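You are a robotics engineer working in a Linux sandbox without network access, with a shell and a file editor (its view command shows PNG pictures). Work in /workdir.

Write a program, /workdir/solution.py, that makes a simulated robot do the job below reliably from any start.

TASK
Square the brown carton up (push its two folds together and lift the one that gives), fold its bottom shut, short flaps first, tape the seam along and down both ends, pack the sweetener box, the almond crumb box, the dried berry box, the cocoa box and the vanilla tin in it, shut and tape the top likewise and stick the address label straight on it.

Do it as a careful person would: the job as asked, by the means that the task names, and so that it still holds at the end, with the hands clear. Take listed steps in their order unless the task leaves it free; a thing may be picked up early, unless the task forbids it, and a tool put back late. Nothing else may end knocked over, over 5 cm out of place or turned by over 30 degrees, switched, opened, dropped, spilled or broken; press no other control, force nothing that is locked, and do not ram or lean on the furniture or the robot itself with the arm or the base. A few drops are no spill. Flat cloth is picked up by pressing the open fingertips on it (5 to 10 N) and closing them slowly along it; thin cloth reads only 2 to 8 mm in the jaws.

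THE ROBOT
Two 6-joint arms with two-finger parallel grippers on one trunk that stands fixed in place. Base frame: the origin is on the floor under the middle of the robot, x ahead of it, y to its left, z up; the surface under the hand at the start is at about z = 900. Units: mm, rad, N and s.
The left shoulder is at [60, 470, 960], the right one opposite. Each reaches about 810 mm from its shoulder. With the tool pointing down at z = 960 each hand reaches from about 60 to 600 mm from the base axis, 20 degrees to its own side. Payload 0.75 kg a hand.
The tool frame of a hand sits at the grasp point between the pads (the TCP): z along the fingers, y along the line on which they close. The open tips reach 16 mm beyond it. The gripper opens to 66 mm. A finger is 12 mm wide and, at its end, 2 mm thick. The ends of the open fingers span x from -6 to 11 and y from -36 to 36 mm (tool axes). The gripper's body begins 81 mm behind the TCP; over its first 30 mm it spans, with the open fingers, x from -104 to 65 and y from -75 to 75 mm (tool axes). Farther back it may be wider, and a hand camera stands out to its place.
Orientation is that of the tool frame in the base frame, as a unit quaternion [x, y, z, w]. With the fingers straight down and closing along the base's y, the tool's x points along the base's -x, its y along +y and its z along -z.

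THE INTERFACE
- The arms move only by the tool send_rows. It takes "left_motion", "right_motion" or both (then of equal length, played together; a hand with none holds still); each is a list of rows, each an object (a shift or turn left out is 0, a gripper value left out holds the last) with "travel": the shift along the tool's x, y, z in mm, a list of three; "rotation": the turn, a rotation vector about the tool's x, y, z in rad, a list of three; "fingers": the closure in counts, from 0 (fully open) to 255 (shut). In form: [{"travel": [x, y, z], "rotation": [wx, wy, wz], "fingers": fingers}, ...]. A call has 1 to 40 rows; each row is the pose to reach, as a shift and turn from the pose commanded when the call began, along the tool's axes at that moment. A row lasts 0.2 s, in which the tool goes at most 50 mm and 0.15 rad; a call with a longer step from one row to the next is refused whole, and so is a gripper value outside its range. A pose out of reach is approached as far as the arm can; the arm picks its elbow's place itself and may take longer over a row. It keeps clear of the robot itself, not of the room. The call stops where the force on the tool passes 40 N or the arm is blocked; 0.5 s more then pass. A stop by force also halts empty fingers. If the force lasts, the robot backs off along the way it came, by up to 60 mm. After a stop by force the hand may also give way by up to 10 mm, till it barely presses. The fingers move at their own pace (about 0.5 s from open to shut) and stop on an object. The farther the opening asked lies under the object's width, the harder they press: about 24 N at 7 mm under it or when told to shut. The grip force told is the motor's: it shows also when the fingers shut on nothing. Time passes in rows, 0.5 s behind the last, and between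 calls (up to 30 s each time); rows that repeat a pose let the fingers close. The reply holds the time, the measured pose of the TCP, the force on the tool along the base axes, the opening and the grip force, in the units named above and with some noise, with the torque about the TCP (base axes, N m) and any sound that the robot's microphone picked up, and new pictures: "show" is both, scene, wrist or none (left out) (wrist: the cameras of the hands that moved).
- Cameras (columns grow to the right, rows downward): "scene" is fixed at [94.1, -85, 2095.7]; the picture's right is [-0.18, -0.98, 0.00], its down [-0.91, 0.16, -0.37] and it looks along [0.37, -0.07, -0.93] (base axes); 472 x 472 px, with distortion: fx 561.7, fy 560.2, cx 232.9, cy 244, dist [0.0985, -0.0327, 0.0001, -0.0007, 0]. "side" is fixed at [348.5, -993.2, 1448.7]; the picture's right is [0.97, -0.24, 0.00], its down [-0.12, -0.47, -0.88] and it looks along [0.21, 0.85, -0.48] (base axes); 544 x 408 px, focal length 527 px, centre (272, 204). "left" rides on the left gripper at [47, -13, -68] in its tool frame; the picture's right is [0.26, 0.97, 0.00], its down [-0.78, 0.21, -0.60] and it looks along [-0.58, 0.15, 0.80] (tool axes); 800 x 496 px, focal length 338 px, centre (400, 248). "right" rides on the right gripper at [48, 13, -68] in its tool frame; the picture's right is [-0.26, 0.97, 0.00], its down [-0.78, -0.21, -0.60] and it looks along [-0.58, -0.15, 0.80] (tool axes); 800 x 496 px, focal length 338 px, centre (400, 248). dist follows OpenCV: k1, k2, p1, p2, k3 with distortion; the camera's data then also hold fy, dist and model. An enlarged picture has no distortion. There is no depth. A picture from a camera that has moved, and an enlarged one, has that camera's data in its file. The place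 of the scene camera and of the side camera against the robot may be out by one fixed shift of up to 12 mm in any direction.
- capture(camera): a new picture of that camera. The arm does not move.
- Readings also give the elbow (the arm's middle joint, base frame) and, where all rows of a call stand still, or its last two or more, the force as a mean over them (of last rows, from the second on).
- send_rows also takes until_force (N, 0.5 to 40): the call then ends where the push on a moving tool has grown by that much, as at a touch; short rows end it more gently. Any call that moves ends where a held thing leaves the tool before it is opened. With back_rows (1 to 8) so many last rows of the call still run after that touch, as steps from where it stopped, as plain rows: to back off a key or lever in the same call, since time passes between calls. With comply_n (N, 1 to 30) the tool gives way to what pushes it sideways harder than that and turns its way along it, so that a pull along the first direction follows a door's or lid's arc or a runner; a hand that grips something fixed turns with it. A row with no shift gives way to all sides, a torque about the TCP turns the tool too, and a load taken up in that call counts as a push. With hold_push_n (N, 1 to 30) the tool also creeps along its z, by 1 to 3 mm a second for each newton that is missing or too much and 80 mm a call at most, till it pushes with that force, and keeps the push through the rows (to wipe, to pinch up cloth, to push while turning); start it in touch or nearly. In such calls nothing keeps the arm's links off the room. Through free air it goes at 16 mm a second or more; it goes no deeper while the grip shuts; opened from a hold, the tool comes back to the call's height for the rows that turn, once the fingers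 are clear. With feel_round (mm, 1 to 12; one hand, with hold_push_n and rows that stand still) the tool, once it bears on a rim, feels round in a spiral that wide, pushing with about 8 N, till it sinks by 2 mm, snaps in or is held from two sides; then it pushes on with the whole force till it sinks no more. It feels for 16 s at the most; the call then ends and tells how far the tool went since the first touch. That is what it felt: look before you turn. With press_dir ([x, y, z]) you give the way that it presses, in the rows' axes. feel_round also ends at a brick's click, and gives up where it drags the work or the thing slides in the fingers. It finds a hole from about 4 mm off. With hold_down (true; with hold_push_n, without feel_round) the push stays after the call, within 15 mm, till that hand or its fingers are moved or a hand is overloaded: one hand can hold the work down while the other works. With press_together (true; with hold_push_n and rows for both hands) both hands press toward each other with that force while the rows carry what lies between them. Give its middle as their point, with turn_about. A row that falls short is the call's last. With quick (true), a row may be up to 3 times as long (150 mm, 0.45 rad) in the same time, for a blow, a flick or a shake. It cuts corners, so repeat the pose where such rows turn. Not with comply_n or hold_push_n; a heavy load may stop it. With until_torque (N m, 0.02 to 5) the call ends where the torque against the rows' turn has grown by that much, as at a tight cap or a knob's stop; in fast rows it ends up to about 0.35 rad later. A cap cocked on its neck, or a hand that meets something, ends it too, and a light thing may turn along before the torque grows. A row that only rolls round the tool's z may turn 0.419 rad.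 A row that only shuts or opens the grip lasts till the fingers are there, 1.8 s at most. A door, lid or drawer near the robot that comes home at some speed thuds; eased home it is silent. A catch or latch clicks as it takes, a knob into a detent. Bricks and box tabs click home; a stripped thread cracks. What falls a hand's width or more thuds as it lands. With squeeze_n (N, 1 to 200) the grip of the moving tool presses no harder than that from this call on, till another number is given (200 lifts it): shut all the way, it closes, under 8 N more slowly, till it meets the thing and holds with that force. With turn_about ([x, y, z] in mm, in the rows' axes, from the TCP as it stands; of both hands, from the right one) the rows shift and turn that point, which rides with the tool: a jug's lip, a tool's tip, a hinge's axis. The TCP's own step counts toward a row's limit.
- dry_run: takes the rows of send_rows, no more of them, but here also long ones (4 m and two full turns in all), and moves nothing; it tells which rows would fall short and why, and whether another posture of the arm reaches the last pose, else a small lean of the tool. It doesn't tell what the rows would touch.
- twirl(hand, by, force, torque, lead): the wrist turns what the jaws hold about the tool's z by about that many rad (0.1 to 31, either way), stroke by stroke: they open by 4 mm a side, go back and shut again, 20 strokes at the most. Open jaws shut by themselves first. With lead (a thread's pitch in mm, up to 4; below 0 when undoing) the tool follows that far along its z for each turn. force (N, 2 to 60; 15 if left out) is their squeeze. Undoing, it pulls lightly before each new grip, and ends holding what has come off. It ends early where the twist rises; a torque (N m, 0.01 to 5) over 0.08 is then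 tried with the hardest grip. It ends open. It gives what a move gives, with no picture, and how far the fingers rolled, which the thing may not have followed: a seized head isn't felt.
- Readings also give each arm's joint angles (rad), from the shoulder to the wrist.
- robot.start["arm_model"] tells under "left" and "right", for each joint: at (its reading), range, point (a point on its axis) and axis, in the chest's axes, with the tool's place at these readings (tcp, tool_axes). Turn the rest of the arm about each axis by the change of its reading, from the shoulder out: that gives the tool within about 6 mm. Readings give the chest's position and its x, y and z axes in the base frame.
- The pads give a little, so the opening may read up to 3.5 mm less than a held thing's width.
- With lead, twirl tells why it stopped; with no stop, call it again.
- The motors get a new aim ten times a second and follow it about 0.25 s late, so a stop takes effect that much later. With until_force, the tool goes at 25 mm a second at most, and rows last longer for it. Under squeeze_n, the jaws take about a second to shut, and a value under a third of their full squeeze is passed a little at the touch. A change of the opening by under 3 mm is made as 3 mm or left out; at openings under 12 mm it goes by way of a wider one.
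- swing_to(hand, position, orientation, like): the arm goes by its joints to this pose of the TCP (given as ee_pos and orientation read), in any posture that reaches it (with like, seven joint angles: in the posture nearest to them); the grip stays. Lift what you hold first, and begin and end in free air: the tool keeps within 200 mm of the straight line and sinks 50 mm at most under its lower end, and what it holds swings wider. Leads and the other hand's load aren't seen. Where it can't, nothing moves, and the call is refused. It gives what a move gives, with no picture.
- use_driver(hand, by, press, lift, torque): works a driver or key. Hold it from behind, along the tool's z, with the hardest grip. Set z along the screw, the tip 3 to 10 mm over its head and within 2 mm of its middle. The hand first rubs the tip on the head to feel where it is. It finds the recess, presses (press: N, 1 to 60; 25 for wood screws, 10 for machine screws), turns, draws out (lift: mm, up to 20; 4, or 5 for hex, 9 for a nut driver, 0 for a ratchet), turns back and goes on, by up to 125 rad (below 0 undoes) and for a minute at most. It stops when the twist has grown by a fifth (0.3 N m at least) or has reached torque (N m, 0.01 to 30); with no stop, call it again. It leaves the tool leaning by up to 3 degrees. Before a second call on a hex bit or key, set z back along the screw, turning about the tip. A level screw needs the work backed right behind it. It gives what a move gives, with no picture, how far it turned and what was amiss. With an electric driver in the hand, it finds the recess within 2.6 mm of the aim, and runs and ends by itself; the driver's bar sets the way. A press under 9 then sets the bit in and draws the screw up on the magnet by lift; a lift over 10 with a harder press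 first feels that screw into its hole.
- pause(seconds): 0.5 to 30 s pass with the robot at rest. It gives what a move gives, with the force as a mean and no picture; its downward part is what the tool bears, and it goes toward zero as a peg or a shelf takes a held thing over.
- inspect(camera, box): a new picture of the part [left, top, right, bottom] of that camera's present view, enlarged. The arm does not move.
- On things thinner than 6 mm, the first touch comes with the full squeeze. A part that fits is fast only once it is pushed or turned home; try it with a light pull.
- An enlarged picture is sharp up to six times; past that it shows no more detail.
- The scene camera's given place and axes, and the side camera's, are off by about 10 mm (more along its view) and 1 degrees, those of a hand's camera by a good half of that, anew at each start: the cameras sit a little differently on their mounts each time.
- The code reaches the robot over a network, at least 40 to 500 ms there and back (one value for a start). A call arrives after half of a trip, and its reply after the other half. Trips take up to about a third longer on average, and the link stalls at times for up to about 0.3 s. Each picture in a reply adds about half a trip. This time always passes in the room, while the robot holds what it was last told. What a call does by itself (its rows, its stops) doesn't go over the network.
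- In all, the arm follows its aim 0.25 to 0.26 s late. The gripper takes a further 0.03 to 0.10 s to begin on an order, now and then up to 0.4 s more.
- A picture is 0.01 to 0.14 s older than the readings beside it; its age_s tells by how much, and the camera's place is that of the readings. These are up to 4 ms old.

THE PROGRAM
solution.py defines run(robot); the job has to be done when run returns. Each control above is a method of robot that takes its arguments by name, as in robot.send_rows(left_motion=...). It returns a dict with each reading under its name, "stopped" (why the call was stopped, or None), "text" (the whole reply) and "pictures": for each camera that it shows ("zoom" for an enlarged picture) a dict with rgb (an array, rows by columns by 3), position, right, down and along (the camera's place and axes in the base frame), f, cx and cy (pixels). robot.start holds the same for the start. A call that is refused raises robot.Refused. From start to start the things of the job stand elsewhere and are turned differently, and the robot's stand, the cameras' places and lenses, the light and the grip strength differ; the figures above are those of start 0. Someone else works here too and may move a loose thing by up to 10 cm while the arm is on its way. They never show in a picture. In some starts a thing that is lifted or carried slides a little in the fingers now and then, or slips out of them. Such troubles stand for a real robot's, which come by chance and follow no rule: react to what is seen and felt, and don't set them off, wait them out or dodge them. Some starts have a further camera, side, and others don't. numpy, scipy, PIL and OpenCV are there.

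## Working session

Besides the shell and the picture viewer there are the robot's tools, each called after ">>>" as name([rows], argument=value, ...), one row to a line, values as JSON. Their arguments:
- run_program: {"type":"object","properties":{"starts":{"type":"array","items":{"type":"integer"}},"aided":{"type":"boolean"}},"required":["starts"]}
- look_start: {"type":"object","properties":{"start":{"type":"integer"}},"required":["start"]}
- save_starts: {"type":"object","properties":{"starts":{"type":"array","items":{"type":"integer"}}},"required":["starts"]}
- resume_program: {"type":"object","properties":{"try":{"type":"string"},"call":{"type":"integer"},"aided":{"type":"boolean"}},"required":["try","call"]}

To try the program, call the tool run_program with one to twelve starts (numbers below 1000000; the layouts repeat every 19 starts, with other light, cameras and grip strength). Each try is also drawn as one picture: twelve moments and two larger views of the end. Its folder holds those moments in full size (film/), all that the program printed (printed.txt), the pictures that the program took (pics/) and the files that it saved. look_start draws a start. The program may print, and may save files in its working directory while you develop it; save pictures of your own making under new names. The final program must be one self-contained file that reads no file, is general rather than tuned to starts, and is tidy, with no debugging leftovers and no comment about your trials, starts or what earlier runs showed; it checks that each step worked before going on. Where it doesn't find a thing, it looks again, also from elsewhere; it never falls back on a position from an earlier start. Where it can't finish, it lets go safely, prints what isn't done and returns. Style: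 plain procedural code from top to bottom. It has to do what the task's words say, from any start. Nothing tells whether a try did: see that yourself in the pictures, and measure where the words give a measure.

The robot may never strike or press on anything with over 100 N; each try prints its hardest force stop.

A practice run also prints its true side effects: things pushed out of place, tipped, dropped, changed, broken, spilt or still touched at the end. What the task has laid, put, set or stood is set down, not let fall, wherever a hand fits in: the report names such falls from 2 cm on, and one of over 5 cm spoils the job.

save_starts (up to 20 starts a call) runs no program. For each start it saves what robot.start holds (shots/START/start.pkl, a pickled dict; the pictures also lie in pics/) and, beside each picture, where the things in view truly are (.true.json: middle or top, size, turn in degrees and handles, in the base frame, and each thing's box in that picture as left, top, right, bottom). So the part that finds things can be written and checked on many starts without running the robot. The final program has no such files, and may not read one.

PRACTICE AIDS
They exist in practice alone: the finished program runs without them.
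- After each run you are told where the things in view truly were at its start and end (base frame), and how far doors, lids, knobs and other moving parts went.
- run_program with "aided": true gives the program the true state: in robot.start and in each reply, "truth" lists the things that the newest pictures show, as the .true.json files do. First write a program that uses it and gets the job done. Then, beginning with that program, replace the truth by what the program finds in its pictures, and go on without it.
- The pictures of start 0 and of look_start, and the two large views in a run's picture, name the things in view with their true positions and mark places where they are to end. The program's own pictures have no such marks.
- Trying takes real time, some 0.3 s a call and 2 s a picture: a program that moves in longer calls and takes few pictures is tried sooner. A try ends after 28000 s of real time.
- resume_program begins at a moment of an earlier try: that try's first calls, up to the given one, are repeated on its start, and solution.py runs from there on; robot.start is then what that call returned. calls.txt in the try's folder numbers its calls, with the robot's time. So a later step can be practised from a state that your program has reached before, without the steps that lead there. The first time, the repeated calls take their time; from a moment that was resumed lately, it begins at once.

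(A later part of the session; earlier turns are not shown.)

```bash
cd /workdir; cat src/c1_pictures.py src/c2_finding.py
```

```text
# ---------------------------------------------------------------- pictures

# Ranges of hue (degrees), saturation and brightness.
COLOURS = {'card': ((24, 46), (.2, 1), (.09, 2)),
           'wood': ((24, 44), (.2, .66), (.25, 2)),
           'tape': ((22, 44), (.66, 1), (.1, 2)),
           'red': ((-14, 9), (.4, 1), (.12, 2)),
           'white': ((-120, 240), (0, .17), (.55, 2)),
           'pale': ((-120, 240), (0, .24), (.45, 2)),
           'dark': ((-120, 240), (0, .3), (0, .4)),
           'sweetener box': ((155, 192), (.25, 1), (.2, 2)),
           'almond crumb box': ((39.5, 58), (.5, 1), (.35, 2)),
           'dried berry box': ((-28, 2), (.25, 1), (.3, 2)),
           'cocoa box': ((2, 25), (.25, 1), (.12, .62)),
           'vanilla tin': ((-120, 240), (0, .2), (.5, 2))}
CORNERS = vec(list(itertools.product((-1, 1), repeat=3)))
EDGES = vec([np.roll((t, a, b), k) for k in range(3) for a in (-1, 1) for b in (-1, 1)
             for t in np.linspace(-.88, .88, 8)])
EDGE_AXES = np.repeat(np.eye(3), 32, 0)


def note_cameras(pictures):
    """Keeps each camera's colour cast, and what the fixed cameras take in."""
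    S.update(cast={}, fixed={}, error={name: np.zeros(9 if name in SHOULDER else 6) for name in (*SHOULDER, *pictures)})
    for camera, picture in pictures.items():
        rgb = cv2.blur(picture['rgb'], (3, 3)).reshape(-1, 3).astype(float)
        grey = rgb[(rgb.min(1) > .75 * rgb.max(1)) & (rgb.max(1) < 250)].sum(0) + 1
        S['cast'][camera] = grey / grey.mean()
        if camera not in SHOULDER:
            S['fixed'][camera] = {**pinhole(picture), 'size': picture['rgb'].shape[1::-1]}


def pinhole(picture):
    return {'eye': vec(picture['position']), 'axes': vec(picture['right'], picture['down'], picture['along']).T,
            'f': picture['f'], 'centre': vec(picture['cx'], picture['cy'])}


def corrected(view, error):
    return {**view, 'eye': view['eye'] + error[:3], 'axes': rot(np.radians(error[3:])) @ view['axes']}


def as_view(picture, camera):
    """A picture with its colour cast taken out, and with the camera's place as well as it is known."""
    rgb = cv2.GaussianBlur(np.float32(picture['rgb'] / 255 / S['cast'][camera]), (0, 0), 0.8)
    hue, saturation, brightness = cv2.split(cv2.cvtColor(rgb, cv2.COLOR_RGB2HSV))
    view = {**pinhole(picture), 'rgb': rgb, 'hsv': ((hue + 120) % 360 - 120, saturation, brightness)}
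    if camera in SHOULDER:
        (read_p, read_R, _), (p, R) = as_read(camera), where(camera)
        return {**view, 'eye': p + R @ read_R.T @ (view['eye'] - read_p), 'axes': R @ read_R.T @ view['axes']}
    return corrected(view, S['error'][camera])


def pixels(view, points):
    d = (points - view['eye']) @ view['axes']
    return d[..., :2] / np.maximum(d[..., 2:], 5) * view['f'] + view['centre']


def look(centre=None, radius=0, camera='scene'):
    """A fixed camera's enlarged picture of the place round a point, or of all that it takes in."""
    view = corrected(S['fixed'][camera], S['error'][camera])
    box = vec(0, 0, *view['size'])
    if centre is not None:
        half = min(radius * view['f'] / norm(centre - view['eye']), *box[2:] / 2)
        middle = np.clip(pixels(view, centre), half, box[2:] - half)
        box = np.concatenate([middle - half, middle + half])
    reply = note(S['robot'].inspect(camera=camera, box=[int(b) for b in box]))
    dev_save(reply['pictures']['zoom'], camera)  #D
    return as_view(reply['pictures']['zoom'], camera)


def look_by_hand(hand):
    picture = note(S['robot'].capture(camera=hand))['pictures'][hand]
    dev_save(picture, hand)  #D
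    return as_view(picture, hand)


def colour(view, name):
    """How much each pixel is of that colour, from 0 to 1."""
    share = 1
    for image, (low, high), soft, limits in zip(view['hsv'], COLOURS[name], (4, .07, .06), ((-120, 240), (0, 1), (0, 2))):
        inside = np.minimum(image - low + 99 * (low == limits[0]), high - image + 99 * (high == limits[1]))
        share = np.minimum(share, np.clip(inside / soft + .5, 0, 1))
    return np.float32(share)


def corners(thing):
    centre, axes, half = thing
    return centre + (CORNERS * half) @ axes.T


def cylinder(frame, centre, radius, low, high):
    return vec([at(frame, centre[0] + radius * cos(a), centre[1] + radius * sin(a), z)
                for a in range(0, 360, 15) for z in (low, high)])


def paint(view, solids, image=None, value=1):
    """Draws the outlines of convex solids, each given by its corners, filled."""
    image = np.zeros(view['rgb'].shape[:2], np.uint8) if image is None else image
    for points in solids:
        if ((points - view['eye']) @ view['axes'][:, 2]).mean() > 20:
            cv2.fillConvexPoly(image, cv2.convexHull(np.int32(pixels(view, points) * 16)), value, shift=4)
    return image


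def from_above(view, image, centre, reach, step):
    """An image as it shows on the level plane round a point: rows go with y, columns with x."""
    offsets = np.arange(-reach, reach + step / 2, step)
    grid = np.dstack([*np.meshgrid(offsets, offsets), np.zeros((len(offsets),) * 2)]) + centre
    return cv2.remap(image, np.float32(pixels(view, grid)), None, cv2.INTER_LINEAR, borderValue=.4), grid


def match(view, image, outlines, centre, reach, turns):
    """Where within reach, and how turned, flat outlines stand out most in an image; and by how much, up to 1."""
    size = max(np.abs(outline).max() for outline in outlines)
    step = max(size / 45, (reach + size) / 200)
    band, half = int(size / 5 / step) + 2, int(1.7 * size / step) + 3
    plane, grid = from_above(view, image, centre, reach + half * step, step)
    found = []
    for turn in turns:
        inside = np.zeros((2 * half + 1,) * 2, np.uint8)
        for outline in outlines:
            points = (outline @ rz(turn)[:2, :2].T / step + half) * 16
            cv2.fillConvexPoly(inside, cv2.convexHull(np.int32(points)), 1, shift=4)
        round_it = cv2.dilate(inside, cv2.getStructuringElement(cv2.MORPH_ELLIPSE, (2 * band + 1,) * 2)) - inside
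        score = cv2.matchTemplate(plane, np.float32(inside / inside.sum() - round_it / round_it.sum()), cv2.TM_CCORR)
        _, best, _, (column, line) = cv2.minMaxLoc(score)
        found.append((best, (grid[line + half, column + half], rz(turn))))
    return max(found, key=lambda f: f[0])[::-1]


def rectangle(length, breadth, *_):
    return CORNERS[::2, :2] * (length, breadth) / 2


def covering(view, image, solids):
    """How many square mm more of the solids' outline lie on an image's ones than on its zeros."""
    mask = paint(view, solids)
    return (2 * cv2.mean(image, mask)[0] - 1) * cv2.countNonZero(mask) * (norm(solids[0][0] - view['eye']) / view['f'])**2


def standing_out(view, image, solids):
    """By how much an image is higher within the solids' outline than round it."""
    mask = paint(view, solids)
    band = cv2.dilate(mask, np.ones((21, 21))) - cv2.dilate(mask, np.ones((5, 5)))
    return cv2.mean(image, mask)[0] - cv2.mean(image, band)[0]


def edge_map(view, faint=.012):
    """How plain an edge each pixel lies on, as a tensor that gives this for every direction."""
    du, dv = (cv2.Sobel(view['rgb'], cv2.CV_32F, *order) / 8 for order in ((1, 0), (0, 1)))
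    tensor = cv2.GaussianBlur(np.dstack([(a * b).mean(2) for a, b in ((du, du), (du, dv), (dv, dv))]), (0, 0), .8)
    return cv2.GaussianBlur(tensor / (tensor[..., :1] + tensor[..., 2:] + faint**2), (0, 0), 1.3)


def edge_support(view, edges, blocks):
    """How many mm more of the blocks' visible edges lie on edges of the picture than beside them."""
    centres, axes, halves = (vec([b[k] for b in blocks]) for k in range(3))
    points = (centres[:, None] + (EDGES * halves[:, None]) @ axes.transpose(0, 2, 1)).reshape(-1, 3)
    runs = ((EDGE_AXES * halves[:, None]) @ axes.transpose(0, 2, 1)).reshape(-1, 3)
    lengths = norm(runs, axis=1) / 4
    points, runs, lengths = points[lengths > 1], runs[lengths > 1], lengths[lengths > 1]
    start, ray = (points - centres[:, None]) @ axes, (view['eye'] - points) @ axes + 1e-9
    middle, spread = -start / ray, (halves[:, None] - .3) / np.abs(ray)
    hidden = (np.maximum((middle - spread).max(2), 0) < (middle + spread).min(2)).any(0)
    uv = pixels(view, points[~hidden])
    du, dv = (pixels(view, (points + runs / 50)[~hidden]) - uv).T + 1e-9
    uu, cross, vv = cv2.remap(edges, np.float32(uv[None]), None, cv2.INTER_LINEAR)[0].T
    across = (uu * dv**2 - 2 * cross * du * dv + vv * du**2) / (du**2 + dv**2)
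    return (across - .3 * (uu + vv - across) - .25) @ lengths[~hidden]


def best_fit(merit, start, spans, shares=(1, .5, .3, .15, .08, .04)):
    """The numbers of the highest merit, from searching each in turn within ever smaller spans."""
    best = vec(start)
    top = merit(best)
    for share, k in itertools.product(shares, np.flatnonzero(spans)):
        steps = np.linspace(-1, 1, 16 if share > .4 else 6)
        for trial in best + np.outer(steps * share * spans[k], np.eye(len(best))[k]):
            value = merit(trial)
            if value > top:
                best, top = trial, value
    return best


def nudged(frame, x, y, turn, *_):
    return at(frame, x, y, 0), frame[1] @ rz(turn)

# ---------------------------------------------------------------- finding things in a picture
# Each of these looks within reach of a point, and gives the thing's frame or None.

def fit_block(view, image, frame, size, spans, edge_weight=2):
    """The frame, near the given one, on which a block of that size stands."""
    edges = edge_map(view)

    def merit(numbers):
        thing = standing(nudged(frame, *numbers), size)
        return covering(view, image, [corners(thing)]) + edge_weight * edge_support(view, edges, [thing])

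    return nudged(frame, *best_fit(merit, (0, 0, 0), spans, (1, .4, .2, .1)))


def find_flat(view, centre, reach):
    image = colour(view, 'wood')
    if 'board' in S:
        paint(view, [corners(standing(S['board'], BOARD))], image, .5)
    (origin, axes), score = match(view, image, [rectangle(*FLAT)], level(centre, TABLE + FLAT[2]), reach, range(-48, 49, 3))
    dev_score('flat', score)  #D
    if score > .6:
        return fit_block(view, image, (level(origin, TABLE), axes), FLAT, (8, 8, 3))


def find_board(view, centre, reach):
    image = np.maximum(colour(view, 'wood'), .6 - .6 * colour(view, 'dark'))
    if 'flat' in S:
        paint(view, [corners(standing(S['flat'], FLAT + (30, 30, 0)))], image, .2)
    if 'carton' in S:
        paint(view, map(corners, carton_blocks(S['carton'], S['end'], S['flaps'])), image, .3)
    (origin, axes), score = match(view, image, [rectangle(*BOARD)], level(centre, TABLE + BOARD[2]), reach, range(-42, 43, 3))
    dev_score('board', score)  #D
    if score > .35:
        return fit_block(view, image, (level(origin, TABLE), axes), BOARD, (8, 8, 3))


def find_counter_edge(view, centre):
    """The x at which the dark counter begins."""
    plane, grid = from_above(view, colour(view, 'dark'), level(centre, TABLE), 500, 2)
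    lines = np.abs(grid[:, 0, 1] - centre[1]) < 450
    steps = cv2.blur(plane, (7, 1))[lines]
    rise = np.clip(steps[:, 8:] - steps[:, :-8], -.2, 1).mean(0)
    x = grid[0, 4:-4, 0]
    return x[np.argmax(np.where((x > 150) & (x < centre[0] - 100), rise, -1))]


def ground_at(point):
    return TABLE + BOARD[2] * (np.abs(local(S['board'], point)[:2]) < BOARD[:2] / 2).all()


def filled(image):
    """An image of ones and zeros with the holes in its patches of ones filled."""
    outlines = cv2.findContours(cv2.morphologyEx(np.uint8(image > .5), cv2.MORPH_OPEN, np.ones((3, 3))),
                                cv2.RETR_EXTERNAL, cv2.CHAIN_APPROX_SIMPLE)[0]
    return cv2.drawContours(np.float32(image), outlines, -1, 1, cv2.FILLED)


def on_counter(view, image, value=0):
    """An image with the floor in front of the counter painted over."""
    lines, columns = np.indices(image.shape)
    normal = np.cross(vec(S['edge'] - 10, 0, TABLE) - view['eye'], Y) @ view['axes']
    side = normal[0] * (columns - view['centre'][0]) + normal[1] * (lines - view['centre'][1]) + normal[2] * view['f']
    return np.float32(np.where(side > 0, image, value))


def box_image(view, name, centre):
    """The patches of a box's colour that aren't too large for it, with its white field and the glare on it."""
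    length = int(ITEMS[name][0][0] * view['f'] / norm(centre - view['eye']))
    own = on_counter(view, cv2.morphologyEx(colour(view, name), cv2.MORPH_OPEN, np.ones((3, 3))))
    _, patches, sizes, _ = cv2.connectedComponentsWithStats(np.uint8(own > .3))
    own *= (sizes[:, 2:4].max(1) < 2.5 * length)[patches]
    image = np.maximum(own, .8 * np.minimum(colour(view, 'pale'), cv2.dilate(own, np.ones((length * 4 // 5,) * 2))))
    return np.maximum(image, .8 * cv2.morphologyEx(image, cv2.MORPH_CLOSE, np.ones((length // 6,) * 2)))


def find_box(name, view, centre, reach):
    size, image = ITEMS[name][0], box_image(view, name, centre)
    top = level(centre, TABLE + size[2] + BOARD[2] / 2)
    origin = match(view, image, [rectangle(size[1], size[1])], top, reach, [0])[0][0]
    frame = level(origin, ground_at(origin)), np.eye(3)

    def merit(numbers):
        return covering(view, image, [corners(standing(nudged(frame, *numbers), size))])

    fits = [best_fit(merit, (0, 0, turn), (size[0] / 2, size[0] / 2, 30), (.9, .4, .2)) for turn in (-60, 0, 60)]
    frame = fit_block(view, image, nudged(frame, *max(fits, key=merit)), size, (6, 6, 8))
    score = standing_out(view, image, [corners(standing(frame, size))])
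    dev_score(name, score)  #D
    if score > .55:
        return level(frame[0], ground_at(frame[0])), frame[1]


def find_tin(name, view, centre, reach):
    size, image = ITEMS[name][0], on_counter(view, colour(view, name), .3)
    paint(view, [corners(thing) for thing in surroundings(name)[3:]], image, .3)
    disc = cylinder((np.zeros(3), np.eye(3)), (0, 0), size[0] / 2, 0, 0)[:, :2]
    (origin, axes), score = match(view, image, [disc], level(centre, TABLE + size[2] + BOARD[2] / 2), reach, [0])
    dev_score(name, score)  #D
    if score > .6:
        frame = level(origin, ground_at(origin)), axes
        return nudged(frame, *best_fit(
            lambda numbers: covering(view, image, [cylinder(nudged(frame, *numbers), (0, 0), size[0] / 2, 28, size[2])]),
            (0, 0, 0), (12, 12, 0)))


def find_item(name, view, centre, reach):
    return (find_tin if name.endswith('tin') else find_box)(name, view, centre, reach)


def find_label(view, centre, reach, height=TABLE + LABEL_HEIGHT, turns=range(-45, 46, 3)):
    image = cv2.morphologyEx(colour(view, 'white'), cv2.MORPH_CLOSE, np.ones((7, 7)))
    frame, score = match(view, image, [rectangle(*LABEL)], level(centre, height), reach, turns)
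    dev_score('label', score)  #D
    if score > .55:
        return fit_block(view, image, frame, (*LABEL, 1), (5, 5, 3), 1)


def gun_solids(gun):
    """The tape gun's roll, the red hub in it and the red handle."""
    bar = [at(gun, x, HANDLE[1] + 12 * cos(a), 17 * sin(a)) for x in (-153, -30) for a in range(0, 360, 30)]
    return cylinder(gun, ROLL, ROLL_RADIUS, -24, 24), cylinder(gun, ROLL, 37, 25, 25), vec(bar)


def find_gun(view, centre, reach):
    red = on_counter(view, colour(view, 'red'), .3)
    both = np.maximum(colour(view, 'tape'), red)
    outlines = [solid[:, :2] for solid in gun_solids((np.zeros(3), np.eye(3)))[1:]]
    (origin, axes), score = match(view, red, outlines, level(centre, TABLE + GUN_HEIGHT + 18), reach, range(-60, 61, 4))
    frame = level(origin, TABLE + GUN_HEIGHT), axes

    def merit(numbers):
        solids = gun_solids(nudged(frame, *numbers))
        return covering(view, both, solids[:1]) / 2 + covering(view, red, solids[1:])

    dev_score('gun', score)  #D
    if score > .5:
        return nudged(frame, *best_fit(merit, (0, 0, 0), (10, 10, 6)))


def behind_hand(view, hand):
    """One half where a hand hides the scene, as that tells nothing either way."""
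    p, R = where(hand)
    points = p + hand_points(hand, width(hand) + 10)[:, :3] @ R.T
    return paint(view, np.split(points, (36, 72))) * colour(view, 'dark') / 2


def find_held_gun(view, gun):
    """The frame of the gun, which may sit turned and shifted between the fingers."""
    red = np.maximum(colour(view, 'red'), behind_hand(view, 'right'))
    tape = np.max([colour(view, 'tape'), .6 * colour(view, 'card'), np.minimum(red, .5)], 0)

    def sitting(numbers):
        axes = gun[1] @ rot(np.radians(numbers[:3]))
        return at(gun, *(HANDLE + (numbers[3], 0, numbers[4]))) - axes @ HANDLE, axes

    def band(frame):
        return np.vstack([gun_solids(frame)[0], cylinder(frame, ROLLER, ROLLER_RADIUS, -24, 24)])

    def merit(numbers):
        frame = sitting(numbers)
        plate = covering(view, tape, [band(frame)[::2]]) if local(frame, view['eye'])[2] < -24 else 0
        return (covering(view, tape, [band(frame)]) - plate + covering(view, red, gun_solids(frame)[2:])
                - 25 * norm(numbers / (2, 8, 4, 2, 4))**2)

    numbers = best_fit(merit, np.zeros(5), (5, 20, 14, 6, 12), (1, 1, .5, .5, .3, .3, .2, .2, .1))
    score = cv2.mean(tape, paint(view, [band(sitting(numbers))]))[0]
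    dev_score('held', score, numbers=numbers, solids=[band(sitting(numbers)), gun_solids(sitting(numbers))[2]])  #D
    if score > .35:
        return sitting(numbers)


def find_held_label(view, grip):
    """The frame of the label's held end, from which it hangs along the x axis."""
    image = cv2.morphologyEx(colour(view, 'white'), cv2.MORPH_CLOSE, np.ones((11, 11)))
    image, edges = np.maximum(image, behind_hand(view, 'left')), edge_map({**view, 'rgb': cv2.merge([image] * 3)})

    def sheet(numbers):
        middle, axes = nudged((at(grip, *ry(35)[:, 0] * LABEL[0] / 2), grip[1]), *numbers)
        return block(middle, axes @ ry(numbers[3]) @ rx(numbers[4]), (*LABEL, .8))

    def merit(numbers):
        return covering(view, image, [corners(sheet(numbers))]) + 3 * edge_support(view, edges, [sheet(numbers)]) - numbers[4]**2

    numbers = best_fit(merit, (0, 0, 0, 35, 0), (20, 25, 16, 25, 8), (1, 1, .5, .3, .3, .15, .15, .08))
    middle, axes, half = sheet(numbers)
    score = standing_out(view, image, [corners(sheet(numbers))])
    dev_score('held label', score, numbers=numbers, solids=[corners(sheet(numbers))])  #D
    if score > .55:
        return middle - half[0] * axes[:, 0], grip[1] @ rot(rotvec(grip[1].T @ axes) * UP)


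def find_item_ahead(name, view, frame):
    """An item just ahead of the open fingers, in that hand's picture."""
    def solid(numbers):
        moved = nudged(frame, *numbers)
        return [cylinder(moved, (0, 0), size[0] / 2, 30, size[2]) if size[0] == size[1] else corners(standing(moved, size))]

    size, own = ITEMS[name][0], cv2.morphologyEx(np.uint8(colour(view, name) > .3), cv2.MORPH_OPEN, np.ones((3, 3)))
    count, patches = cv2.connectedComponents(own)
    within = np.bincount(patches[paint(view, solid((0, 0, 0))) > 0], minlength=count) / np.bincount(patches.ravel())
    points = cv2.findNonZero(own * (within > .35)[patches])
    if points is None:
        return None
    image = cv2.fillConvexPoly(np.zeros(own.shape, np.float32), cv2.convexHull(points), 1)
    numbers = best_fit(lambda n: covering(view, image, solid(n)), (0, 0, 0), (20, 25, 20 * (size[0] > size[1])), (1, .4, .2, .1))
    score = standing_out(view, image, solid(numbers))
    dev_score('ahead', score, numbers=numbers, solids=solid(numbers))  #D
    if score > .6:
        return nudged(frame, *numbers)


def bare_places(view, carton, end):
    """Where along the seam no tape is seen."""
    image = np.maximum(colour(view, 'tape'), colour(view, 'pale'))

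    def taped(across, along):
        return cv2.mean(image, paint(view, [corners(standing(carton, (8, 10, 1), across, along, LID[end]))]))[0] > .45

    return [along for along in SEAM if not (taped(-7, along) and taped(7, along))]


def find_carton(view, expected, end, angles, low, high, reach):
    """The standing carton and its upper flaps' angles, from low to high: each of its faces shows in an even shade."""
    card = colour(view, 'card')
    edges = edge_map(view) * cv2.dilate(card, np.ones((7, 7)))[..., None]
    small = {**view, 'f': view['f'] / 3, 'centre': view['centre'] / 3}
    shade = (card * (.2 + view['hsv'][2]))[::3, ::3]
    ground = paint(small, [corners(surroundings()[2])], np.zeros(shade.shape, np.uint8), 10)
    paint(small, map(corners, surroundings()[3:]), ground, 11)
    weight = (norm(expected[0] - view['eye']) / small['f'])**2 / np.percentile(shade, 95)**2

    def blocks(numbers):
        return carton_blocks(nudged(expected, *numbers), end, numbers[4:], numbers[3])

    def faces(numbers):
        parts, image = blocks(numbers), ground.copy()
        paint(small, [np.vstack([corners(wall)[::2] for wall in parts[:4]])], image, 9)
        for k in np.argsort([norm(view['eye'] - part[0]) - 2 * part[0][2] for part in parts])[::-1]:
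            paint(small, [corners(parts[k])], image, int(k) + 1)
        return image.ravel()

    def evenness(numbers):
        image = faces(numbers)
        sums, sizes = np.bincount(image, shade.ravel())[1:], np.bincount(image)[1:]
        beyond = np.abs(numbers[4:] - np.clip(numbers[4:], low, high)).sum()
        return weight * sums @ (sums / (sizes + 9)) - 2 * (np.abs(numbers[4:] - angles).sum() + numbers[3]**2 + 99 * beyond)

    def merit(numbers):
        return evenness(numbers) + 3 * edge_support(view, edges, blocks(numbers))

    def with_best_flaps(numbers, flaps):
        for k in flaps:
            flap = np.eye(8)[4 + k]
            numbers = max((numbers + flap * (angle - numbers) for angle in np.arange(low[k], high[k] + 1, 6)), key=merit)
            numbers = best_fit(merit, numbers, 4 * flap, (.4,))
        return numbers

    numbers = best_fit(evenness, (0, 0, 0, 0, *angles), (reach, reach, 30, 0, 0, 0, 0, 0), (1, .5, .2))
    numbers = best_fit(evenness, numbers, (8, 8, 6, 6, 30, 30, 30, 30), (.4, .4))
    numbers = best_fit(merit, numbers, (0, 8, 4, 6, 0, 10, 0, 10), (.4, .4))
    for axis, most in ((0, 36), (1, 12), (0, 8)):
        way = np.append(rz(numbers[2])[:2, axis], np.zeros(6))
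        numbers = max((with_best_flaps(numbers + shift * way, (axis, axis + 2)) for shift in range(-most, most + 1, 4)), key=merit)
        numbers = best_fit(merit, numbers, (4, 4, 5, 5, 10, 10, 10, 10), (1, .4, .2))
    image, seen = faces(numbers), card[::3, ::3].ravel()
    band = cv2.dilate(np.uint8((image > 0) & (image < 10)).reshape(shade.shape), np.ones((9, 9))).ravel() & (image == 0)
    score = seen[(image > 0) & (image < 9)].mean() - seen[band > 0].mean()
    dev_score('carton', score, numbers=numbers, blocks=blocks(numbers), merit=merit, evenness=evenness)  #D
    if score > .6:
        return *nudged(expected, *numbers), numbers[4:]


def find_fingertips(view, hand):
    """The point, at their height, at which the shut fingertips show over a light ground."""
    (tips, R), (_, saturation, brightness) = where(hand), view['hsv']
    ground = np.percentile(brightness, 75)
    image = filled((saturation < .26) & (brightness < .9 * ground) | (brightness < .3 * ground))

    def fingers(frame, margin=0):
        return frame[0] + vec([(x * (6 + .34 * back + margin), y * (2 + .36 * back + margin), -back)
                               for back in (-margin, 36) for x in (-1, 1) for y in (-1, 1)]) @ (frame[1] @ R).T

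    def merit(numbers):
        return 2 * covering(view, image, [fingers(nudged(rough, *numbers))]) - covering(view, image, [fingers(nudged(rough, *numbers), 7)])

    rays = fingers((tips, np.eye(3))) - view['eye']
    outline = view['eye'] + rays * (tips[2] - view['eye'][2]) / rays[:, 2:] - tips
    rough, score = match(view, image, [outline[:, :2]], tips, 65, range(-8, 9, 4))
    dev_score('tip', score, outline=rough[0] + outline @ rough[1].T)  #D
    if score > .42:
        return nudged(rough, *best_fit(merit, (0, 0, 0), (5, 5, 6), (1, .4, .3, .2, .1)))[0]
```

```bash
cd /workdir; cat src/f_pack.py; cat dev/devlib2.py
```

```text
# ---------------------------------------------------------------- turning the carton over

def turn_over():
    """Clamps the carton by its ends, just under its centre of gravity, and rolls it over in the air.

    The right fingertips grip the card, as they stand square on it; the left ones only back it.
    """
    see_carton('bottom', 90, 90)
    slide_to(S['turning'], 'bottom', by_end_walls)
    carton = see_carton('bottom', 90, 90)
    pivot = 92

    def clamp(height, dip, roll, gap=0, force=0):
        hands = by_end_walls(carton, height, gap, force)
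        return {'left': by_end_walls(carton, height + 6, gap, force)['left'],
                'right': (hands['right'][0], carton[1] @ aim(90, dip, roll), *hands['right'][2:])}

    landing = LID['bottom'] - pivot
    swing(**clamp(210, 8, 270, 45))
    move(speed=20, **clamp(pivot, 8, 270, 18))
    settle('left', 'right')
    move(speed=5, keep_trim=True, **together([clamp(pivot, 8, 270), clamp(pivot, 8, 270, 0, 12)]))
    rel('left', 'clamp'); rel('right'); cart()  #D
    move(speed=10, keep_trim=True, **clamp(180, 0, 270, 0, 12))
    rel('left', 'lifted'); rel('right'); cart()  #D
    move(spin=6, keep_trim=True, **together(clamp(180, 0, roll, 0, 12) for roll in (225, 180, 135, 90)))
    cart('rolled')  #D
    move(speed=8, keep_trim=True, **together([clamp(115, 8, 90, 0, 12), clamp(landing - 5, 8, 90, 0, 12)]))
    rep('left', 'down'); rep('right'); cart()  #D
    move(speed=6, keep_trim=True, **together([clamp(landing, 8, 90), clamp(landing + 5, 8, 90, 22)]))
    cart('free')  #D
    move(**clamp(210, 8, 90, 45))
    park('left', 'right')


def splay_long_flaps():
    """Bends the top's long flaps outward to make room: the right hand pinches one, the left hooks the other."""
    carton, rest = S['carton'], -S['flaps'][::2]

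    def bending(angles, gap, rise=0, newtons=0):
        far = on_flap(HALF_WIDTH, LID['top'] + LONG_HINGE, -angles[0], 56, -gap)
        near = on_flap(HALF_WIDTH, LID['top'] + LONG_HINGE, -angles[1], 52 + rise)
        return {'left': (at(carton, far[0], 42, far[1] + rise), carton[1] @ aim(-100, 44), 0,
                         newtons * carton[1] @ vec(cos(angles[0]), 0, -sin(angles[0]))),
                'right': (at(carton, -near[0], 38, near[1]), carton[1] @ ry(-angles[1]) @ aim(-90, 85))}

    swing(left=bending(rest, 24, 70)['left'], right=(*bending(rest, 24, 70)['right'], 44))
    move(speed=15, **bending(rest, 24, 35))
    settle('left', 'right')
    move(speed=12, **bending(rest, 24))
    jaws('right', 0)
    if holds('right', CARD):
        move(speed=6, spin=4, **together(bending(angles, 7, 0, min(6, k * 10 / 3))
                                         for k, angles in enumerate(np.linspace(rest, SPLAY / 0.58, 7))))
        wait(6)
        rep('left', 'splay'); rep('right'); cart()  #D
        rest = vec(SPLAY, SPLAY)
        move(speed=10, spin=5, **bending(rest, 14))
    jaws('right', 26)
    move(speed=15, left=bending(rest - 10, 24, 70)['left'], right=back_off('right', 70))
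    cart('splayed')  #D
    park('left', 'right')


def open_top():
    """Turns the carton over, splays its long flaps and brings it to where it is packed."""
    see_board()
    plan_places()
    for attempt in range(3):
        turn_over()
        if not bottom_is_up():
            break
        require(attempt < 2, 'the carton could not be turned over')
    ckpt('flipped')  #D
    bring_to(S['bench'], 'top', 0, 0, 25)
    for attempt in range(3):
        splay_long_flaps()
        see_carton('top', 0, -SPLAY, (-55, 15))
        if S['flaps'][::2].max() < -14:
            break
        require(attempt < 2, 'the long flaps would not stay open')
    bring_to(S['packing'], 'top', 0, S['flaps'][::2])


# ---------------------------------------------------------------- packing

BITE, LEAN = 13, 13   # how far the fingertips reach under an item's top, and its lean as it goes in


def packing_grip(name):
    """A grip is the hand's turn against the item, its dip, its offset along the item and its lean sideways."""
    return 0, 76 if name.endswith('tin') else 63, 0, 0


def at_item(name, frame, grip, rise=0):
    turn, dip, offset, lean = grip
    return at(frame, offset, 0, ITEMS[name][0][2] - BITE) + rise * UP, frame[1] @ rx(lean) @ aim(turn, dip)


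def ways_round(name, frame):
    """The frames in which an item looks the same."""
    turns = range(-60, 121, 15) if name.endswith('tin') else (0, 180)
    return [(frame[0], frame[1] @ rz(turn)) for turn in turns]


def room_for(hand, name, frame, grip, things):
    """The hand's clearance on its way down to an item; negative where it doesn't reach."""
    if not all(reachable(hand, *at_item(name, frame, grip, rise)) for rise in (0, 45)):
        return -99
    return min(clearance(hand, *at_item(name, frame, grip, rise), OPEN, things) for rise in (0, 30))


def direct_way(name, frame, things):
    """The item's frame in which the right hand can take it for packing, if there is one."""
    rooms = [(room_for('right', name, way, packing_grip(name), things), way) for way in ways_round(name, frame)]
    room, way = max(rooms, key=lambda r: min(r[0], 12) - abs(wrap(heading(r[1][1][:, 0]) - 45)) / 100)
    return way if room > 5 else None


def free_spots(name, things):
    """Places where an item can stand, wholly on the board or wholly off it."""
    for x, y, turn in itertools.product(np.arange(S['edge'] + 60, 600, 20), range(-460, 260, 20), range(-60, 91, 15)):
        inside = BOARD[:2] / 2 - np.abs(local(S['board'], vec(x, y, 0))[:2])
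        extent = np.abs(S['board'][1].T @ rz(turn))[:2, :2] @ ITEMS[name][0][:2] / 2
        if (inside > extent).all() or (inside < -extent - 15).any():
            yield flat_frame(x, y, turn, TABLE + BOARD[2] * (inside > 0).all())


def plan_relay(name, frame, things):
    """A hand, its grip and a spot, to bring an item to where the right hand can take it for packing."""
    size, picks = ITEMS[name][0], []
    later = [(turn, *packing_grip(name)[1:]) for turn in (-12, 12)]
    grips = itertools.product((0, 8, -8, 16, -16), (63, 55, 48, 42), (0, -size[0] / 4), (0, 9, -9))
    for grip, hand, way in itertools.product(grips, SHOULDER, ways_round(name, frame)[::3 if size[0] == size[1] else 1]):
        room = room_for(hand, name, way, grip, things)
        if room > 3:
            picks.append((abs(grip[0]) / 2 - grip[1] / 6 - grip[2] / 7 + abs(grip[3]) / 3 - min(room, 14), hand, way, grip))
    spots = [spot for spot in sorted(free_spots(name, things), key=lambda spot: norm(spot[0] - frame[0]))
             if all(stretch('right', *at_item(name, spot, grip, 45)) < REACH - 8 for grip in later)]
    picks.sort(key=lambda pick: pick[0])
    for _, hand, way, grip in picks[:3] + picks[3::8]:
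        for spot in spots:
            corners = vec([(*at(spot, x * size[0] / 2, y * size[1] / 2, 28), 0) for x in (-1, 0, 1) for y in (-1, 1)])
            if (room_for(hand, name, spot, grip, things[1:]) > 12 and min(distance(corners, t) for t in things) > 13
                    and all(room_for('right', name, spot, other, things[1:]) > 12 for other in later)):
                return hand, way, grip, spot
    raise Failed(f'the {name} is out of reach')


def holds_item(hand, name):
    return ITEMS[name][0].min() - 4.5 < width(hand) < OPEN - 2.5


def pick(hand, name, frame, grip):
    """Takes an item and lifts it; tells whether the hand holds it."""
    swing(**{hand: (*at_item(name, frame, grip, 150), OPEN)})
    move(**{hand: at_item(name, frame, grip, 40)})
    settle(hand)
    if still_there(frame, find_item_ahead(name, look_by_hand(hand), frame), (27, 11)):
        move(speed=10, **{hand: at_item(name, frame, grip)})
        settle(hand)
        jaws(hand, 0)
    rep(hand, 'pick ' + name); tell(name)  #D
    if holds_item(hand, name):
        S[hand]['weight'] = ITEMS[name][0].prod() / 150000
        move(speed=18, **{hand: at_item(name, frame, grip, 150)})
        tell(name, 'lifted')  #D
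        if holds_item(hand, name):
            return True
    S[hand].update(EMPTY)
    jaws(hand, OPEN)
    move(**{hand: at_item(name, frame, grip, 150)})
    park(hand)
    return False


def relay(name, things):
    hand, way, grip, spot = plan_relay(name, S[name], things)
    print('   relay', name, hand, grip, spot[0], round(heading(spot[1][:, 0])))  #D
    if not pick(hand, name, way, grip):
        return
    swing(speed=35, **{hand: at_item(name, spot, grip, 150)})
    move(**{hand: at_item(name, spot, grip, 14)})
    settle(hand)
    if holds_item(hand, name):
        lower_until_stopped(hand, 35)
    S[hand].update(EMPTY)
    move(speed=5, **{hand: (where(hand)[0], goal(hand)[1])})
    jaws(hand, OPEN)
    S[name] = spot
    move(**{hand: at_item(name, spot, grip, 150)})
    tell(name, 'relayed')  #D
    park(hand)


def put_in(name):
    """Lowers the item in the right hand to its place in the carton, leaning so that the fingers clear the wall."""
    size, (across, along) = ITEMS[name]

    def pose(share, rise):
        axes = S['carton'][1] @ ry(-np.sign(across) * LEAN * share) @ rz(-90 if along < 0 else 90)
        foot = at(S['carton'], across * share, along * (1 + share) / 2, FLOOR + size[1] / 2 * sin(LEAN))
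        return at_item(name, (foot, axes), packing_grip(name), rise)

    move(right=above('right', goal('right'), 55))
    swing(speed=35, right=pose(0, 205))
    move(speed=18, right=[pose(0.2, 110), pose(0.7, 62), pose(1, 46)])
    settle('right')
    rep('right', 'over'); tell(name); cart()  #D
    move(speed=8, keep_trim=True, right=pose(1, 6))
    if holds_item('right', name):
        lower_until_stopped('right', 30, 4)
    rep('right', 'in %.1f' % (where('right')[0] - pose(1, 0)[0])[2]); tell(name); cart()  #D
    held = holds_item('right', name)
    S['right'].update(EMPTY)
    move(speed=5, right=(where('right')[0] + UP, goal('right')[1]))
    jaws('right', width('right') + 10)
    move(speed=10, right=[pose(1, max(25, (goal('right')[0] - pose(1, 0)[0])[2] + 15)), pose(0.7, 62)])
    move(right=pose(0, 190))
    tell(name, 'packed'); cart()  #D
    park('right')
    return held


def pack(name):
    for attempt in range(8):
        require(attempt < 7, f'the {name} could not be packed')
        carton = see_carton('top', 0, -SPLAY)
        see_board([other for other in ITEMS if other in S])
        if (np.abs(local(carton, S[name][0])[:2]) < (HALF_WIDTH, HALF_LENGTH)).all():
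            break
        things = surroundings(name) + carton_blocks(carton, 'top', S['flaps'])
        way = direct_way(name, S[name], things)
        if way is None:
            relay(name, things)
        elif pick('right', name, way, packing_grip(name)) and put_in(name):
            break
    del S[name]

# ---- development aids
import pickle, builtins, time, os, traceback
from PIL import Image
np.set_printoptions(precision=1, suppress=True, linewidth=200)
SC={}
def safe(f):
    def g(*a,**k):
        try: return f(*a,**k)
        except (KeyError,TypeError,IndexError,ValueError) as e:
            if S.get('truth'): print('   (dev',f.__name__,repr(e)[:60],')')
    return g
def T(name): return S['truth'].get(name) or S['truth'].get('brown carton '+name)
def dev_score(n,s,**k): SC[n]=round(float(s),2); SC.update(k); SC['last']=SC[n]
def dev_note(r):
    S['now']={t['name']:t for t in r.get('truth',[])} if 'truth' in r else S.get('now',{})
    S.setdefault('truth',{}).update(S['now'])
    if r.get('stopped'): print('  STOP',S['calls'],r['stopped'])
    if r.get('heard'): print('  HEARD',S['calls'],r['heard'])
    if 'short' in r.get('text','').split('truth')[0]: print('  SHORT',S['calls'],[l for l in r['text'].split('\n') if 'short' in l][:2])
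def dev_reach(h,p,R,q,q0):
    global Q_LOW,Q_HIGH
    a,b=Q_LOW,Q_HIGH; Q_LOW,Q_HIGH=a-9,b+9; print('  REACH',h,p,R[:,2]*100,round(stretch(h,p,R)),'from',q0,'to',inverse(h,p,within_reach(h,p,R))); Q_LOW,Q_HIGH=a,b
def dev_path(paths): pass
def dev_state(): return {k:v for k,v in S.items() if k not in('robot','carton view','read')}
def ckpt(name):
    pickle.dump(dev_state(),open(f'ck_{name}.pkl','wb')); print('CKPT',name,S['calls'],'t',S['read'].get('t'),'cpu %.0f'%time.process_time(),time.strftime('%H:%M:%S'))
def dev_save(pic,cam):
    p=dict(pic); p['rgb']=cv2.imencode('.png',p['rgb'])[1]; who=[f.name for f in traceback.extract_stack()[:-2] if f.name not in('find','other_views','<genexpr>')][-1]
    pickle.dump(dict(pic=p,cam=cam,state=dev_state(),read={k:v for k,v in S['read'].items() if k[:4] in('left','righ')}),open(f"v_{S['calls']:04d}_{who}.pkl",'wb'))
def rep(h,tag=''):
    e=np.degrees(rotvec(where(h)[1]@goal(h)[1].T))
    print(S['calls'],tag,h[0],where(h)[0].round(),'lag',lag(h),'rot %.1f'%norm(e),'F',vec(S['read'][h+'_wrist_force']).astype(int),'w',width(h))
@safe
def cart(tag=''):
    o=['']
    for n,t in S.get('now',{}).items():
        if n=='brown carton': o[0]=f"C{vec(t['centre']).astype(int)} y{t['yaw']:.0f} t{t['tilt']}"
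        elif n.startswith('brown carton') and 'now' in t and abs(t['now'])>=1.5:
            w=n.split(); o.append(w[2][0].upper()+w[3][0]+f"={t['now']:.0f}")
    if S.get('now'): print('   ',S['calls'],tag,' '.join(o[:1]+sorted(o[1:])))
def tell(word,tag=''):
    for n,t in S.get('now',{}).items():
        if word in n: print('   ',tag,n,t['centre'],t.get('yaw'),t.get('tilt'))
def true_frame():
    t=T('brown carton'); f=vec(t['centre'])*[1,1,0]; a=wrap(t['yaw']+90,180)
    ref=vec(S['now']['brown carton inside top']['centre']) if 'brown carton inside top' in S['now'] else S['carton'][0]
    o=min((f+s*73.5*rz(a)[:,0] for s in(1,-1)),key=lambda o:norm((o-ref)[:2])); sh=90-S['truth'].get('brown carton left wall',{'now':90})['now']
    return flat_frame(*(o-rz(a)[:,1]*73.5*sin(sh))[:2],a)
@safe
def rel(h,tag=''):
    print('   ',tag,h[0],'in carton',local(true_frame() if S['truth'] else S['carton'],where(h)[0]),'lag',lag(h)@S['carton'][1],'F',(vec(S['read'][h+'_wrist_force'])@S['carton'][1]).astype(int))
def dev_gun_true():
    t=T('red tape gun'); c,h=vec(t['centre']),vec(t['handles'][0])
    G=where('right')[1]@GRIP.T; want=unit(c-h); have=unit(G@vec(93.5,18.5,0))
    G=rot(np.cross(have,want))@G
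    if abs(G[2,1])>.4: G=rot(want*(G[2,2]-cos(t['tilt']))/(np.cross(G[:,2],want)[2]))@G
    return c,G
@safe
def dev_roller(step=None):
    if S.get('dry'): return
    o=''
    if 'red tape gun' in S['now']:
        c,G=dev_gun_true(); f=true_frame(); o='true %s yaw %.0f'%(local(f,c+G@ROLLER).round(),wrap(heading(-G[:,2])-heading(f[1][:,0])))
        o+=' lean %.0f moved %s %.0f'%(np.degrees(np.arctan2(*((G[:,0]@f[1])[1:]*(1,-1)))),local(S['carton'],f[0])[:2].round(),wrap(heading(f[1][:,0])-heading(S['carton'][1][:,0])))
    print('  ',S['calls'],[round(float(a)) if np.ndim(a)==0 else vec(a).round().astype(int).tolist() for a in step],'lag',(lag('right')@S['carton'][1]).round(),o,'w',width('right'))
@safe
def dev_found(what,f):
    o=''; name={'flat carton':'brown carton','carton':'brown carton','label':'address label','tape gun':'red tape gun','held gun':'red tape gun'}.get(what,what); t=S['truth'].get(name)
    if t and what=='held gun':
        g=dev_gun_true(); o='err %s rot %s'%(((at(f,*ROLLER)-at(g,*ROLLER))@S['carton'][1]).round(),(np.degrees(rotvec(f[1]@g[1].T))@S['carton'][1]).round())
    elif t:
        g=flat_frame(*t['centre'][:2],wrap(t['yaw']+90*(what!='tape gun'),180))
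        if what=='flat carton': g=nudged(g,0,105-FLAT_HALF,0)
        if what=='carton': g=true_frame()
        e=(local(g,f[0])[:2].round().astype(int),wrap(heading(f[1][:,0])-heading(g[1][:,0]),180)*('tin' not in what)); o='err %s %.1f'%e+' BAD'*int(norm(e[0])>8 or abs(e[1])>5)
    if what=='carton':
        o+=' flaps %s shear %.0f'%(f[2].round().astype(int),SC['numbers'][3])
        if t:
            e=S['end']; g=lambda w:S['truth'].get(f'brown carton {w} {e} flap',{}).get('now',np.nan); a=(vec(g('back'),g('left'),g('front'),g('right')) if e=='bottom' else vec(g('front'),g('left'),g('back'),g('right')))
            o+=' true %s'%a.round()+' BADFLAP'*int(np.nanmax(np.abs(a-f[2])[::2])>10)
    if what=='held gun': o+=' %s'%SC['numbers']
    print('   SEE',S['calls'],what,SC.get('last'),f[0][:2].round().astype(int),'%.0f'%heading(f[1][:,0]),o)
def dev_show(end):
    if 'side' in S['fixed']: look(at(S['carton'],0,0,LID[end]-30),150,'side')
def dev_failed(what,trouble):
    print('FAILED',what,trouble,[f.name for f in traceback.extract_tb(trouble.__traceback__)][1:])
    if S.get('dry'): raise trouble
    c=S['carton'][0] if 'carton' in S else vec(450,-200,900)
    for cam in S['fixed']: look(c+100*UP,300,cam)
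def dev_begin(robot):
    S.update(calls=0); dev_note(robot.start)
    if S.get('dry'): return
    f=open('log.txt','w')
    def p(*a,**k):
        builtins.print(*a,file=f,flush=True)
        if str(a[0]).strip().startswith(('FAILED','STOP','!','The carton','Taping')): builtins.print(*a)
    globals()['print']=p
    print('host',os.uname()[1],os.cpu_count())
```

```bash
cd /workdir; python3 dev/tapestat.py 090 R | cut -c1-260; cat dev/dry.py | head -80
```

```text
38 b n[-1  3] -30/6/-1 -17/5/0r -14/6/-1 -4/14/-2 5/17/-2 9/14/-3r 13/20/-4 25/24/-2
38 b n[-2 12] -33/26/-8 -16/24/-7 -14/27/-8 0/31/-9 9/33/-9 22/35/-10 30/38/-9
38 t n[-2  3] -28/-1/0 -30/-2/0r -21/-2/0 -9/-2/0r 14/2/1r 13/-2/3
41 b n[2 7] -35/11/-4 -30/8/-3r -29/7/-3 -18/15/-5r -9/16/-5 1/20/-6 8/24/-7 17/24/-7 30/29/-7
41 b n[-2  5] -33/4/-5 -26/-6/-1r -21/-3/-2 -14/3/-3 -4/6/-4r 5/10/-4 19/10/-5 25/12/-5
41 t n[-1  7] -36/-1/0 -30/-1/0r -21/-1/1 -7/-3/1r 13/0/2r 17/2/2
42 b n[1 1] -36/-2/2 -22/4/3r -19/5/2 -1/2/2r 7/0/3r 18/3/2 30/1/3r
42 t n[1 3] -32/-2/3 -29/0/1r -20/-1/2 -7/0/2r 7/-1/2r 14/0/3
43 b n[ 0 11] -37/1/-1 -26/5/-1r -26/6/-2 -13/4/-2 2/5/-2r 9/2/-2 19/1/-1r 24/1/0
44 b n[ 2 11] -33/1/-1 -19/5/-1r -16/2/-1 2/1/0 10/4/-1r 21/5/0
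44 b n[-2 11] -33/24/-10 -21/15/-7 -22/15/-7 -12/21/-8 -6/25/-9 6/29/-10 12/31/-11 27/32/-10
44 t n[2 8] -44/1/-2 -44/-5/0r -40/-5/0 -31/0/-2r -20/-2/-1 -10/0/-2r -7/-3/0 17/5/-1
46 b n[-3  4] -28/-1/-1 -16/3/-1r -14/3/-1 -3/2/0 7/2/0r 18/3/-1 30/-4/1
46 b n[-2  3] -26/0/0 -17/4/0r -12/-1/1 0/1/0r 16/1/0 22/2/2
48 b n[ 1 12] -38/-1/0 -34/-2/0r -29/-4/2 -16/8/-1r -9/9/-1 2/14/-2 9/19/-4 17/22/-4 26/25/-5 33/26/-5 43/30/-5
48 b n[5 7] -23/14/-1 -21/5/0r -14/5/0 -4/12/0r 4/19/-3 21/21/-2
50 b n[-1  2] -33/2/1 -25/2/1r -20/-3/3 -5/-2/2 4/-2/2r 13/-1/1 26/1/3
51 b n[1 8] -36/0/1 -19/2/1r -18/2/1 -4/3/0 5/4/0 6/5/-2r 13/0/1 19/0/1 32/-4/3r
51 b n[0 8] -40/2/-1 -25/3/-1r -23/5/-2 -11/3/-1 -1/1/-1 7/2/-2 18/0/-1r 27/-1/1
"dry.py [starts]: runs ../solution.py against a kinematic stand-in; reports reach and clearance"
import sys,os,io,json,glob,pickle,contextlib,traceback,numpy as np
from scipy.spatial.transform import Rotation as Rot
src=open('/workdir/solution.py').read(); code=compile(src,'solution.py','exec'); L=src.split('\n')
os.makedirs('/tmp/dry',exist_ok=True); os.chdir('/tmp/dry')
ALL=os.environ.get('ALL'); OLD=('pinch_upper_layer','push_folds_together','touch_down')
V='-v' in sys.argv; starts=[int(a) for a in sys.argv[1:] if a!='-v'] or [0,1,2,3,4,5,6,7,8,9,10,11,12,14,15]
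def segd(a,b,c,d):
    P=a+(b-a)*np.linspace(0,1,12)[:,None]; Q=c+(d-c)*np.linspace(0,1,12)[:,None]
    return np.linalg.norm(P[:,None]-Q[None],axis=2).min()
for s in starts:
    G={}; exec(code,G); S=G['S']
    st=pickle.load(open(f'/workdir/shots/{s}/start.pkl','rb')); tr={}
    for f in glob.glob(f'/workdir/shots/{s}/pics/*.true.json'):
        t=json.load(open(f))
        for x in (t if isinstance(t,list) else t['things']): tr[x['name']]=x
    c=tr['sweetener box']['centre']
    tr.setdefault('red tape gun',{'name':'red tape gun','centre':[c[0]-92,c[1]-646,929],'yaw':0})
    st['truth']=list(tr.values()); clock=[0]
    class R:
        start=st
        class Refused(Exception): pass
        def rd(s):
            r={'text':'','stopped':None,'truth':[],'t':clock[0]}
            for h in('left','right'):
                q=S[h]['q']-S['error'][h][:6]; p,Rm=G['forward'](h,q)[:2]; w=S[h]['goal'][2]; r[h+'_ee_pos']=p-Rm[:,2]*16; r[h+'_orientation']=Rot.from_matrix(Rm).as_quat(); r[h+'_joint angles']=np.insert(q,2,0); r[h+'_grip_width']=w
            return r
        def send_rows(s,**k): clock[0]+=.9+.2*len(next(iter(k.values()))); return s.rd()
        def pause(s,seconds): clock[0]+=seconds; return s.rd()
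    worst={}
    def stepname():
        names=[f.name for f in traceback.extract_stack() if f.filename=='solution.py' and f.name not in('play','move','swing','jaws','settle','park','run','<lambda>','dry_roll')]
        return names[-1] if names else 'run'
    def pts(h,p,Rm,w):
        P=G['hand_points'](h,w); P[:,:3]=p+P[:,:3]@Rm.T; q=G['inverse'](h,p,Rm)
        if q is not None:
            _,_,e,wr=G['forward'](h,q); P=np.vstack([P,[[*(wr+(e-wr)*t),38] for t in np.linspace(.1,1,8)]])
        return P
    def dev_path(paths):
        if 'vanilla tin' not in S and 'carton' not in S: return
        nm=stepname(); n=len(next(iter(paths.values())))
        def put(k,d):
            if d<worst.get((nm,k),999): worst[nm,k]=d
        for i in sorted({*range(0,n,2),n-1}):
            P={}
            for h in('left','right'):
                p,Rm,w=G['in_full'](paths[h][i],S[h]['goal'])[:3] if h in paths else S[h]['goal'][:3]; R2=G['within_reach'](h,p,Rm); P[h]=pts(h,p,R2,w)
                if h in paths: put(h[0]+'lean',-np.degrees(np.linalg.norm(G['rotvec'](Rm.T@R2)))*10+30)
            put('arms',(np.linalg.norm(P['left'][:,None,:3]-P['right'][None,:,:3],axis=2)-P['left'][:,None,3]-P['right'][None,:,3]).min())
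            fr=[f for f,_ in traceback.walk_stack(None) if f.f_code.co_name in('pick','relay','put_in')]; but=fr[0].f_locals['name'] if fr else None
            obs=dict(zip(['table','back','board','feeder','label','gun']+[n[:5] for n in G['ITEMS'] if n in S and n!=but],G['surroundings'](but)))
            if nm in('take_gun','put_gun_back','lay_tape','roll','withdraw_gun','find_roller'): del obs['gun']
            if nm in('lay_tape','roll','withdraw_gun','find_roller') and 'right' in paths:
                p,Rm=paths['right'][i][:2]; Gm=Rm@G['GRIP'].T; o=p-Gm@G['HANDLE']
                gp=np.array([[*(o+Gm@G['vec'](37+54*np.cos(a),9+54*np.sin(a),z)),0] for a in np.arange(0,6.3,.4) for z in(-29,29)]+[[*(o+Gm@G['vec'](x,-18.6,0)),18] for x in(-140,-100,-60)]+[[*(o+Gm@G['vec'](141.5,-50.4,z)),12] for z in(-20,20)])
                for k,ob in obs.items(): put('G'+k,G['distance'](gp,ob))
                if nm=='find_roller': put('Gcarton',min(G['distance'](gp,b) for b in G['carton_blocks'](S['carton'],'bottom' if S.get('step',0)<5 else 'top',(52,90)*2)))
                put('Gleft%d'%(round(G['local'](S['carton'],o+Gm@G['ROLLER'])[1]/20)*20),(np.linalg.norm(P['left'][:,None,:3]-gp[None,:,:3],axis=2)-P['left'][:,None,3]-gp[None,:,3]).min())
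            if 'label' in nm: del obs['label']
            for h in paths:
                for k,o in obs.items(): put(h[0]+k,G['distance'](P[h][np.r_[12:72,84:len(P[h])]],o))
    G['dev_path']=dev_path
    G['holds']=G['holds_item']=G['still_there']=lambda *a: True
    vec,ff=G['vec'],G['flat_frame']; made=[]
    def item(n): t=tr[n]; return ff(*t['centre'][:2],G['wrap'](t['yaw']+90,180),t['centre'][2]-G['ITEMS'][n][0][2]/2)
    def find(what,finder,centre,radius,reach,view=None):
        clock[0]+=1+3*(what=='carton'); caller=sys._getframe(1); L_=caller.f_locals
        if what=='flat carton':
            t=tr['brown carton']; return G['nudged'](L_['expected'],0,-177.5,0) if L_.get('expected') else G['nudged'](ff(*t['centre'][:2],t['yaw']+90),0,105-177.5,0)
        if what=='board': i=item('sweetener box'); return G['at'](i,-90,45,-14),i[1]
        if what=='label': t=tr['address label']; return ff(*centre[:2],L_['straight']) if 'straight' in L_ else ff(*t['centre'][:2],t['yaw']+90,989)
        if what=='tape gun': t=tr['red tape gun']; return ff(*t['centre'][:2],t['yaw'],929)
        if what=='carton':
            a=L_['angles'].copy()
            if caller.f_back.f_code.co_name=='see_long_flap': a[::2]=np.where(a[::2]==50,52,a[::2])
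            return *S['carton'],a
        return S.get(what) or item(what)
    def fit(si,to):
        g=np.random.default_rng(s+int(os.environ.get('SEED',0)))
        for h in('left','right'): S['error'][h]=g.normal(0,1,9)*G['ARM_DOUBT']
```

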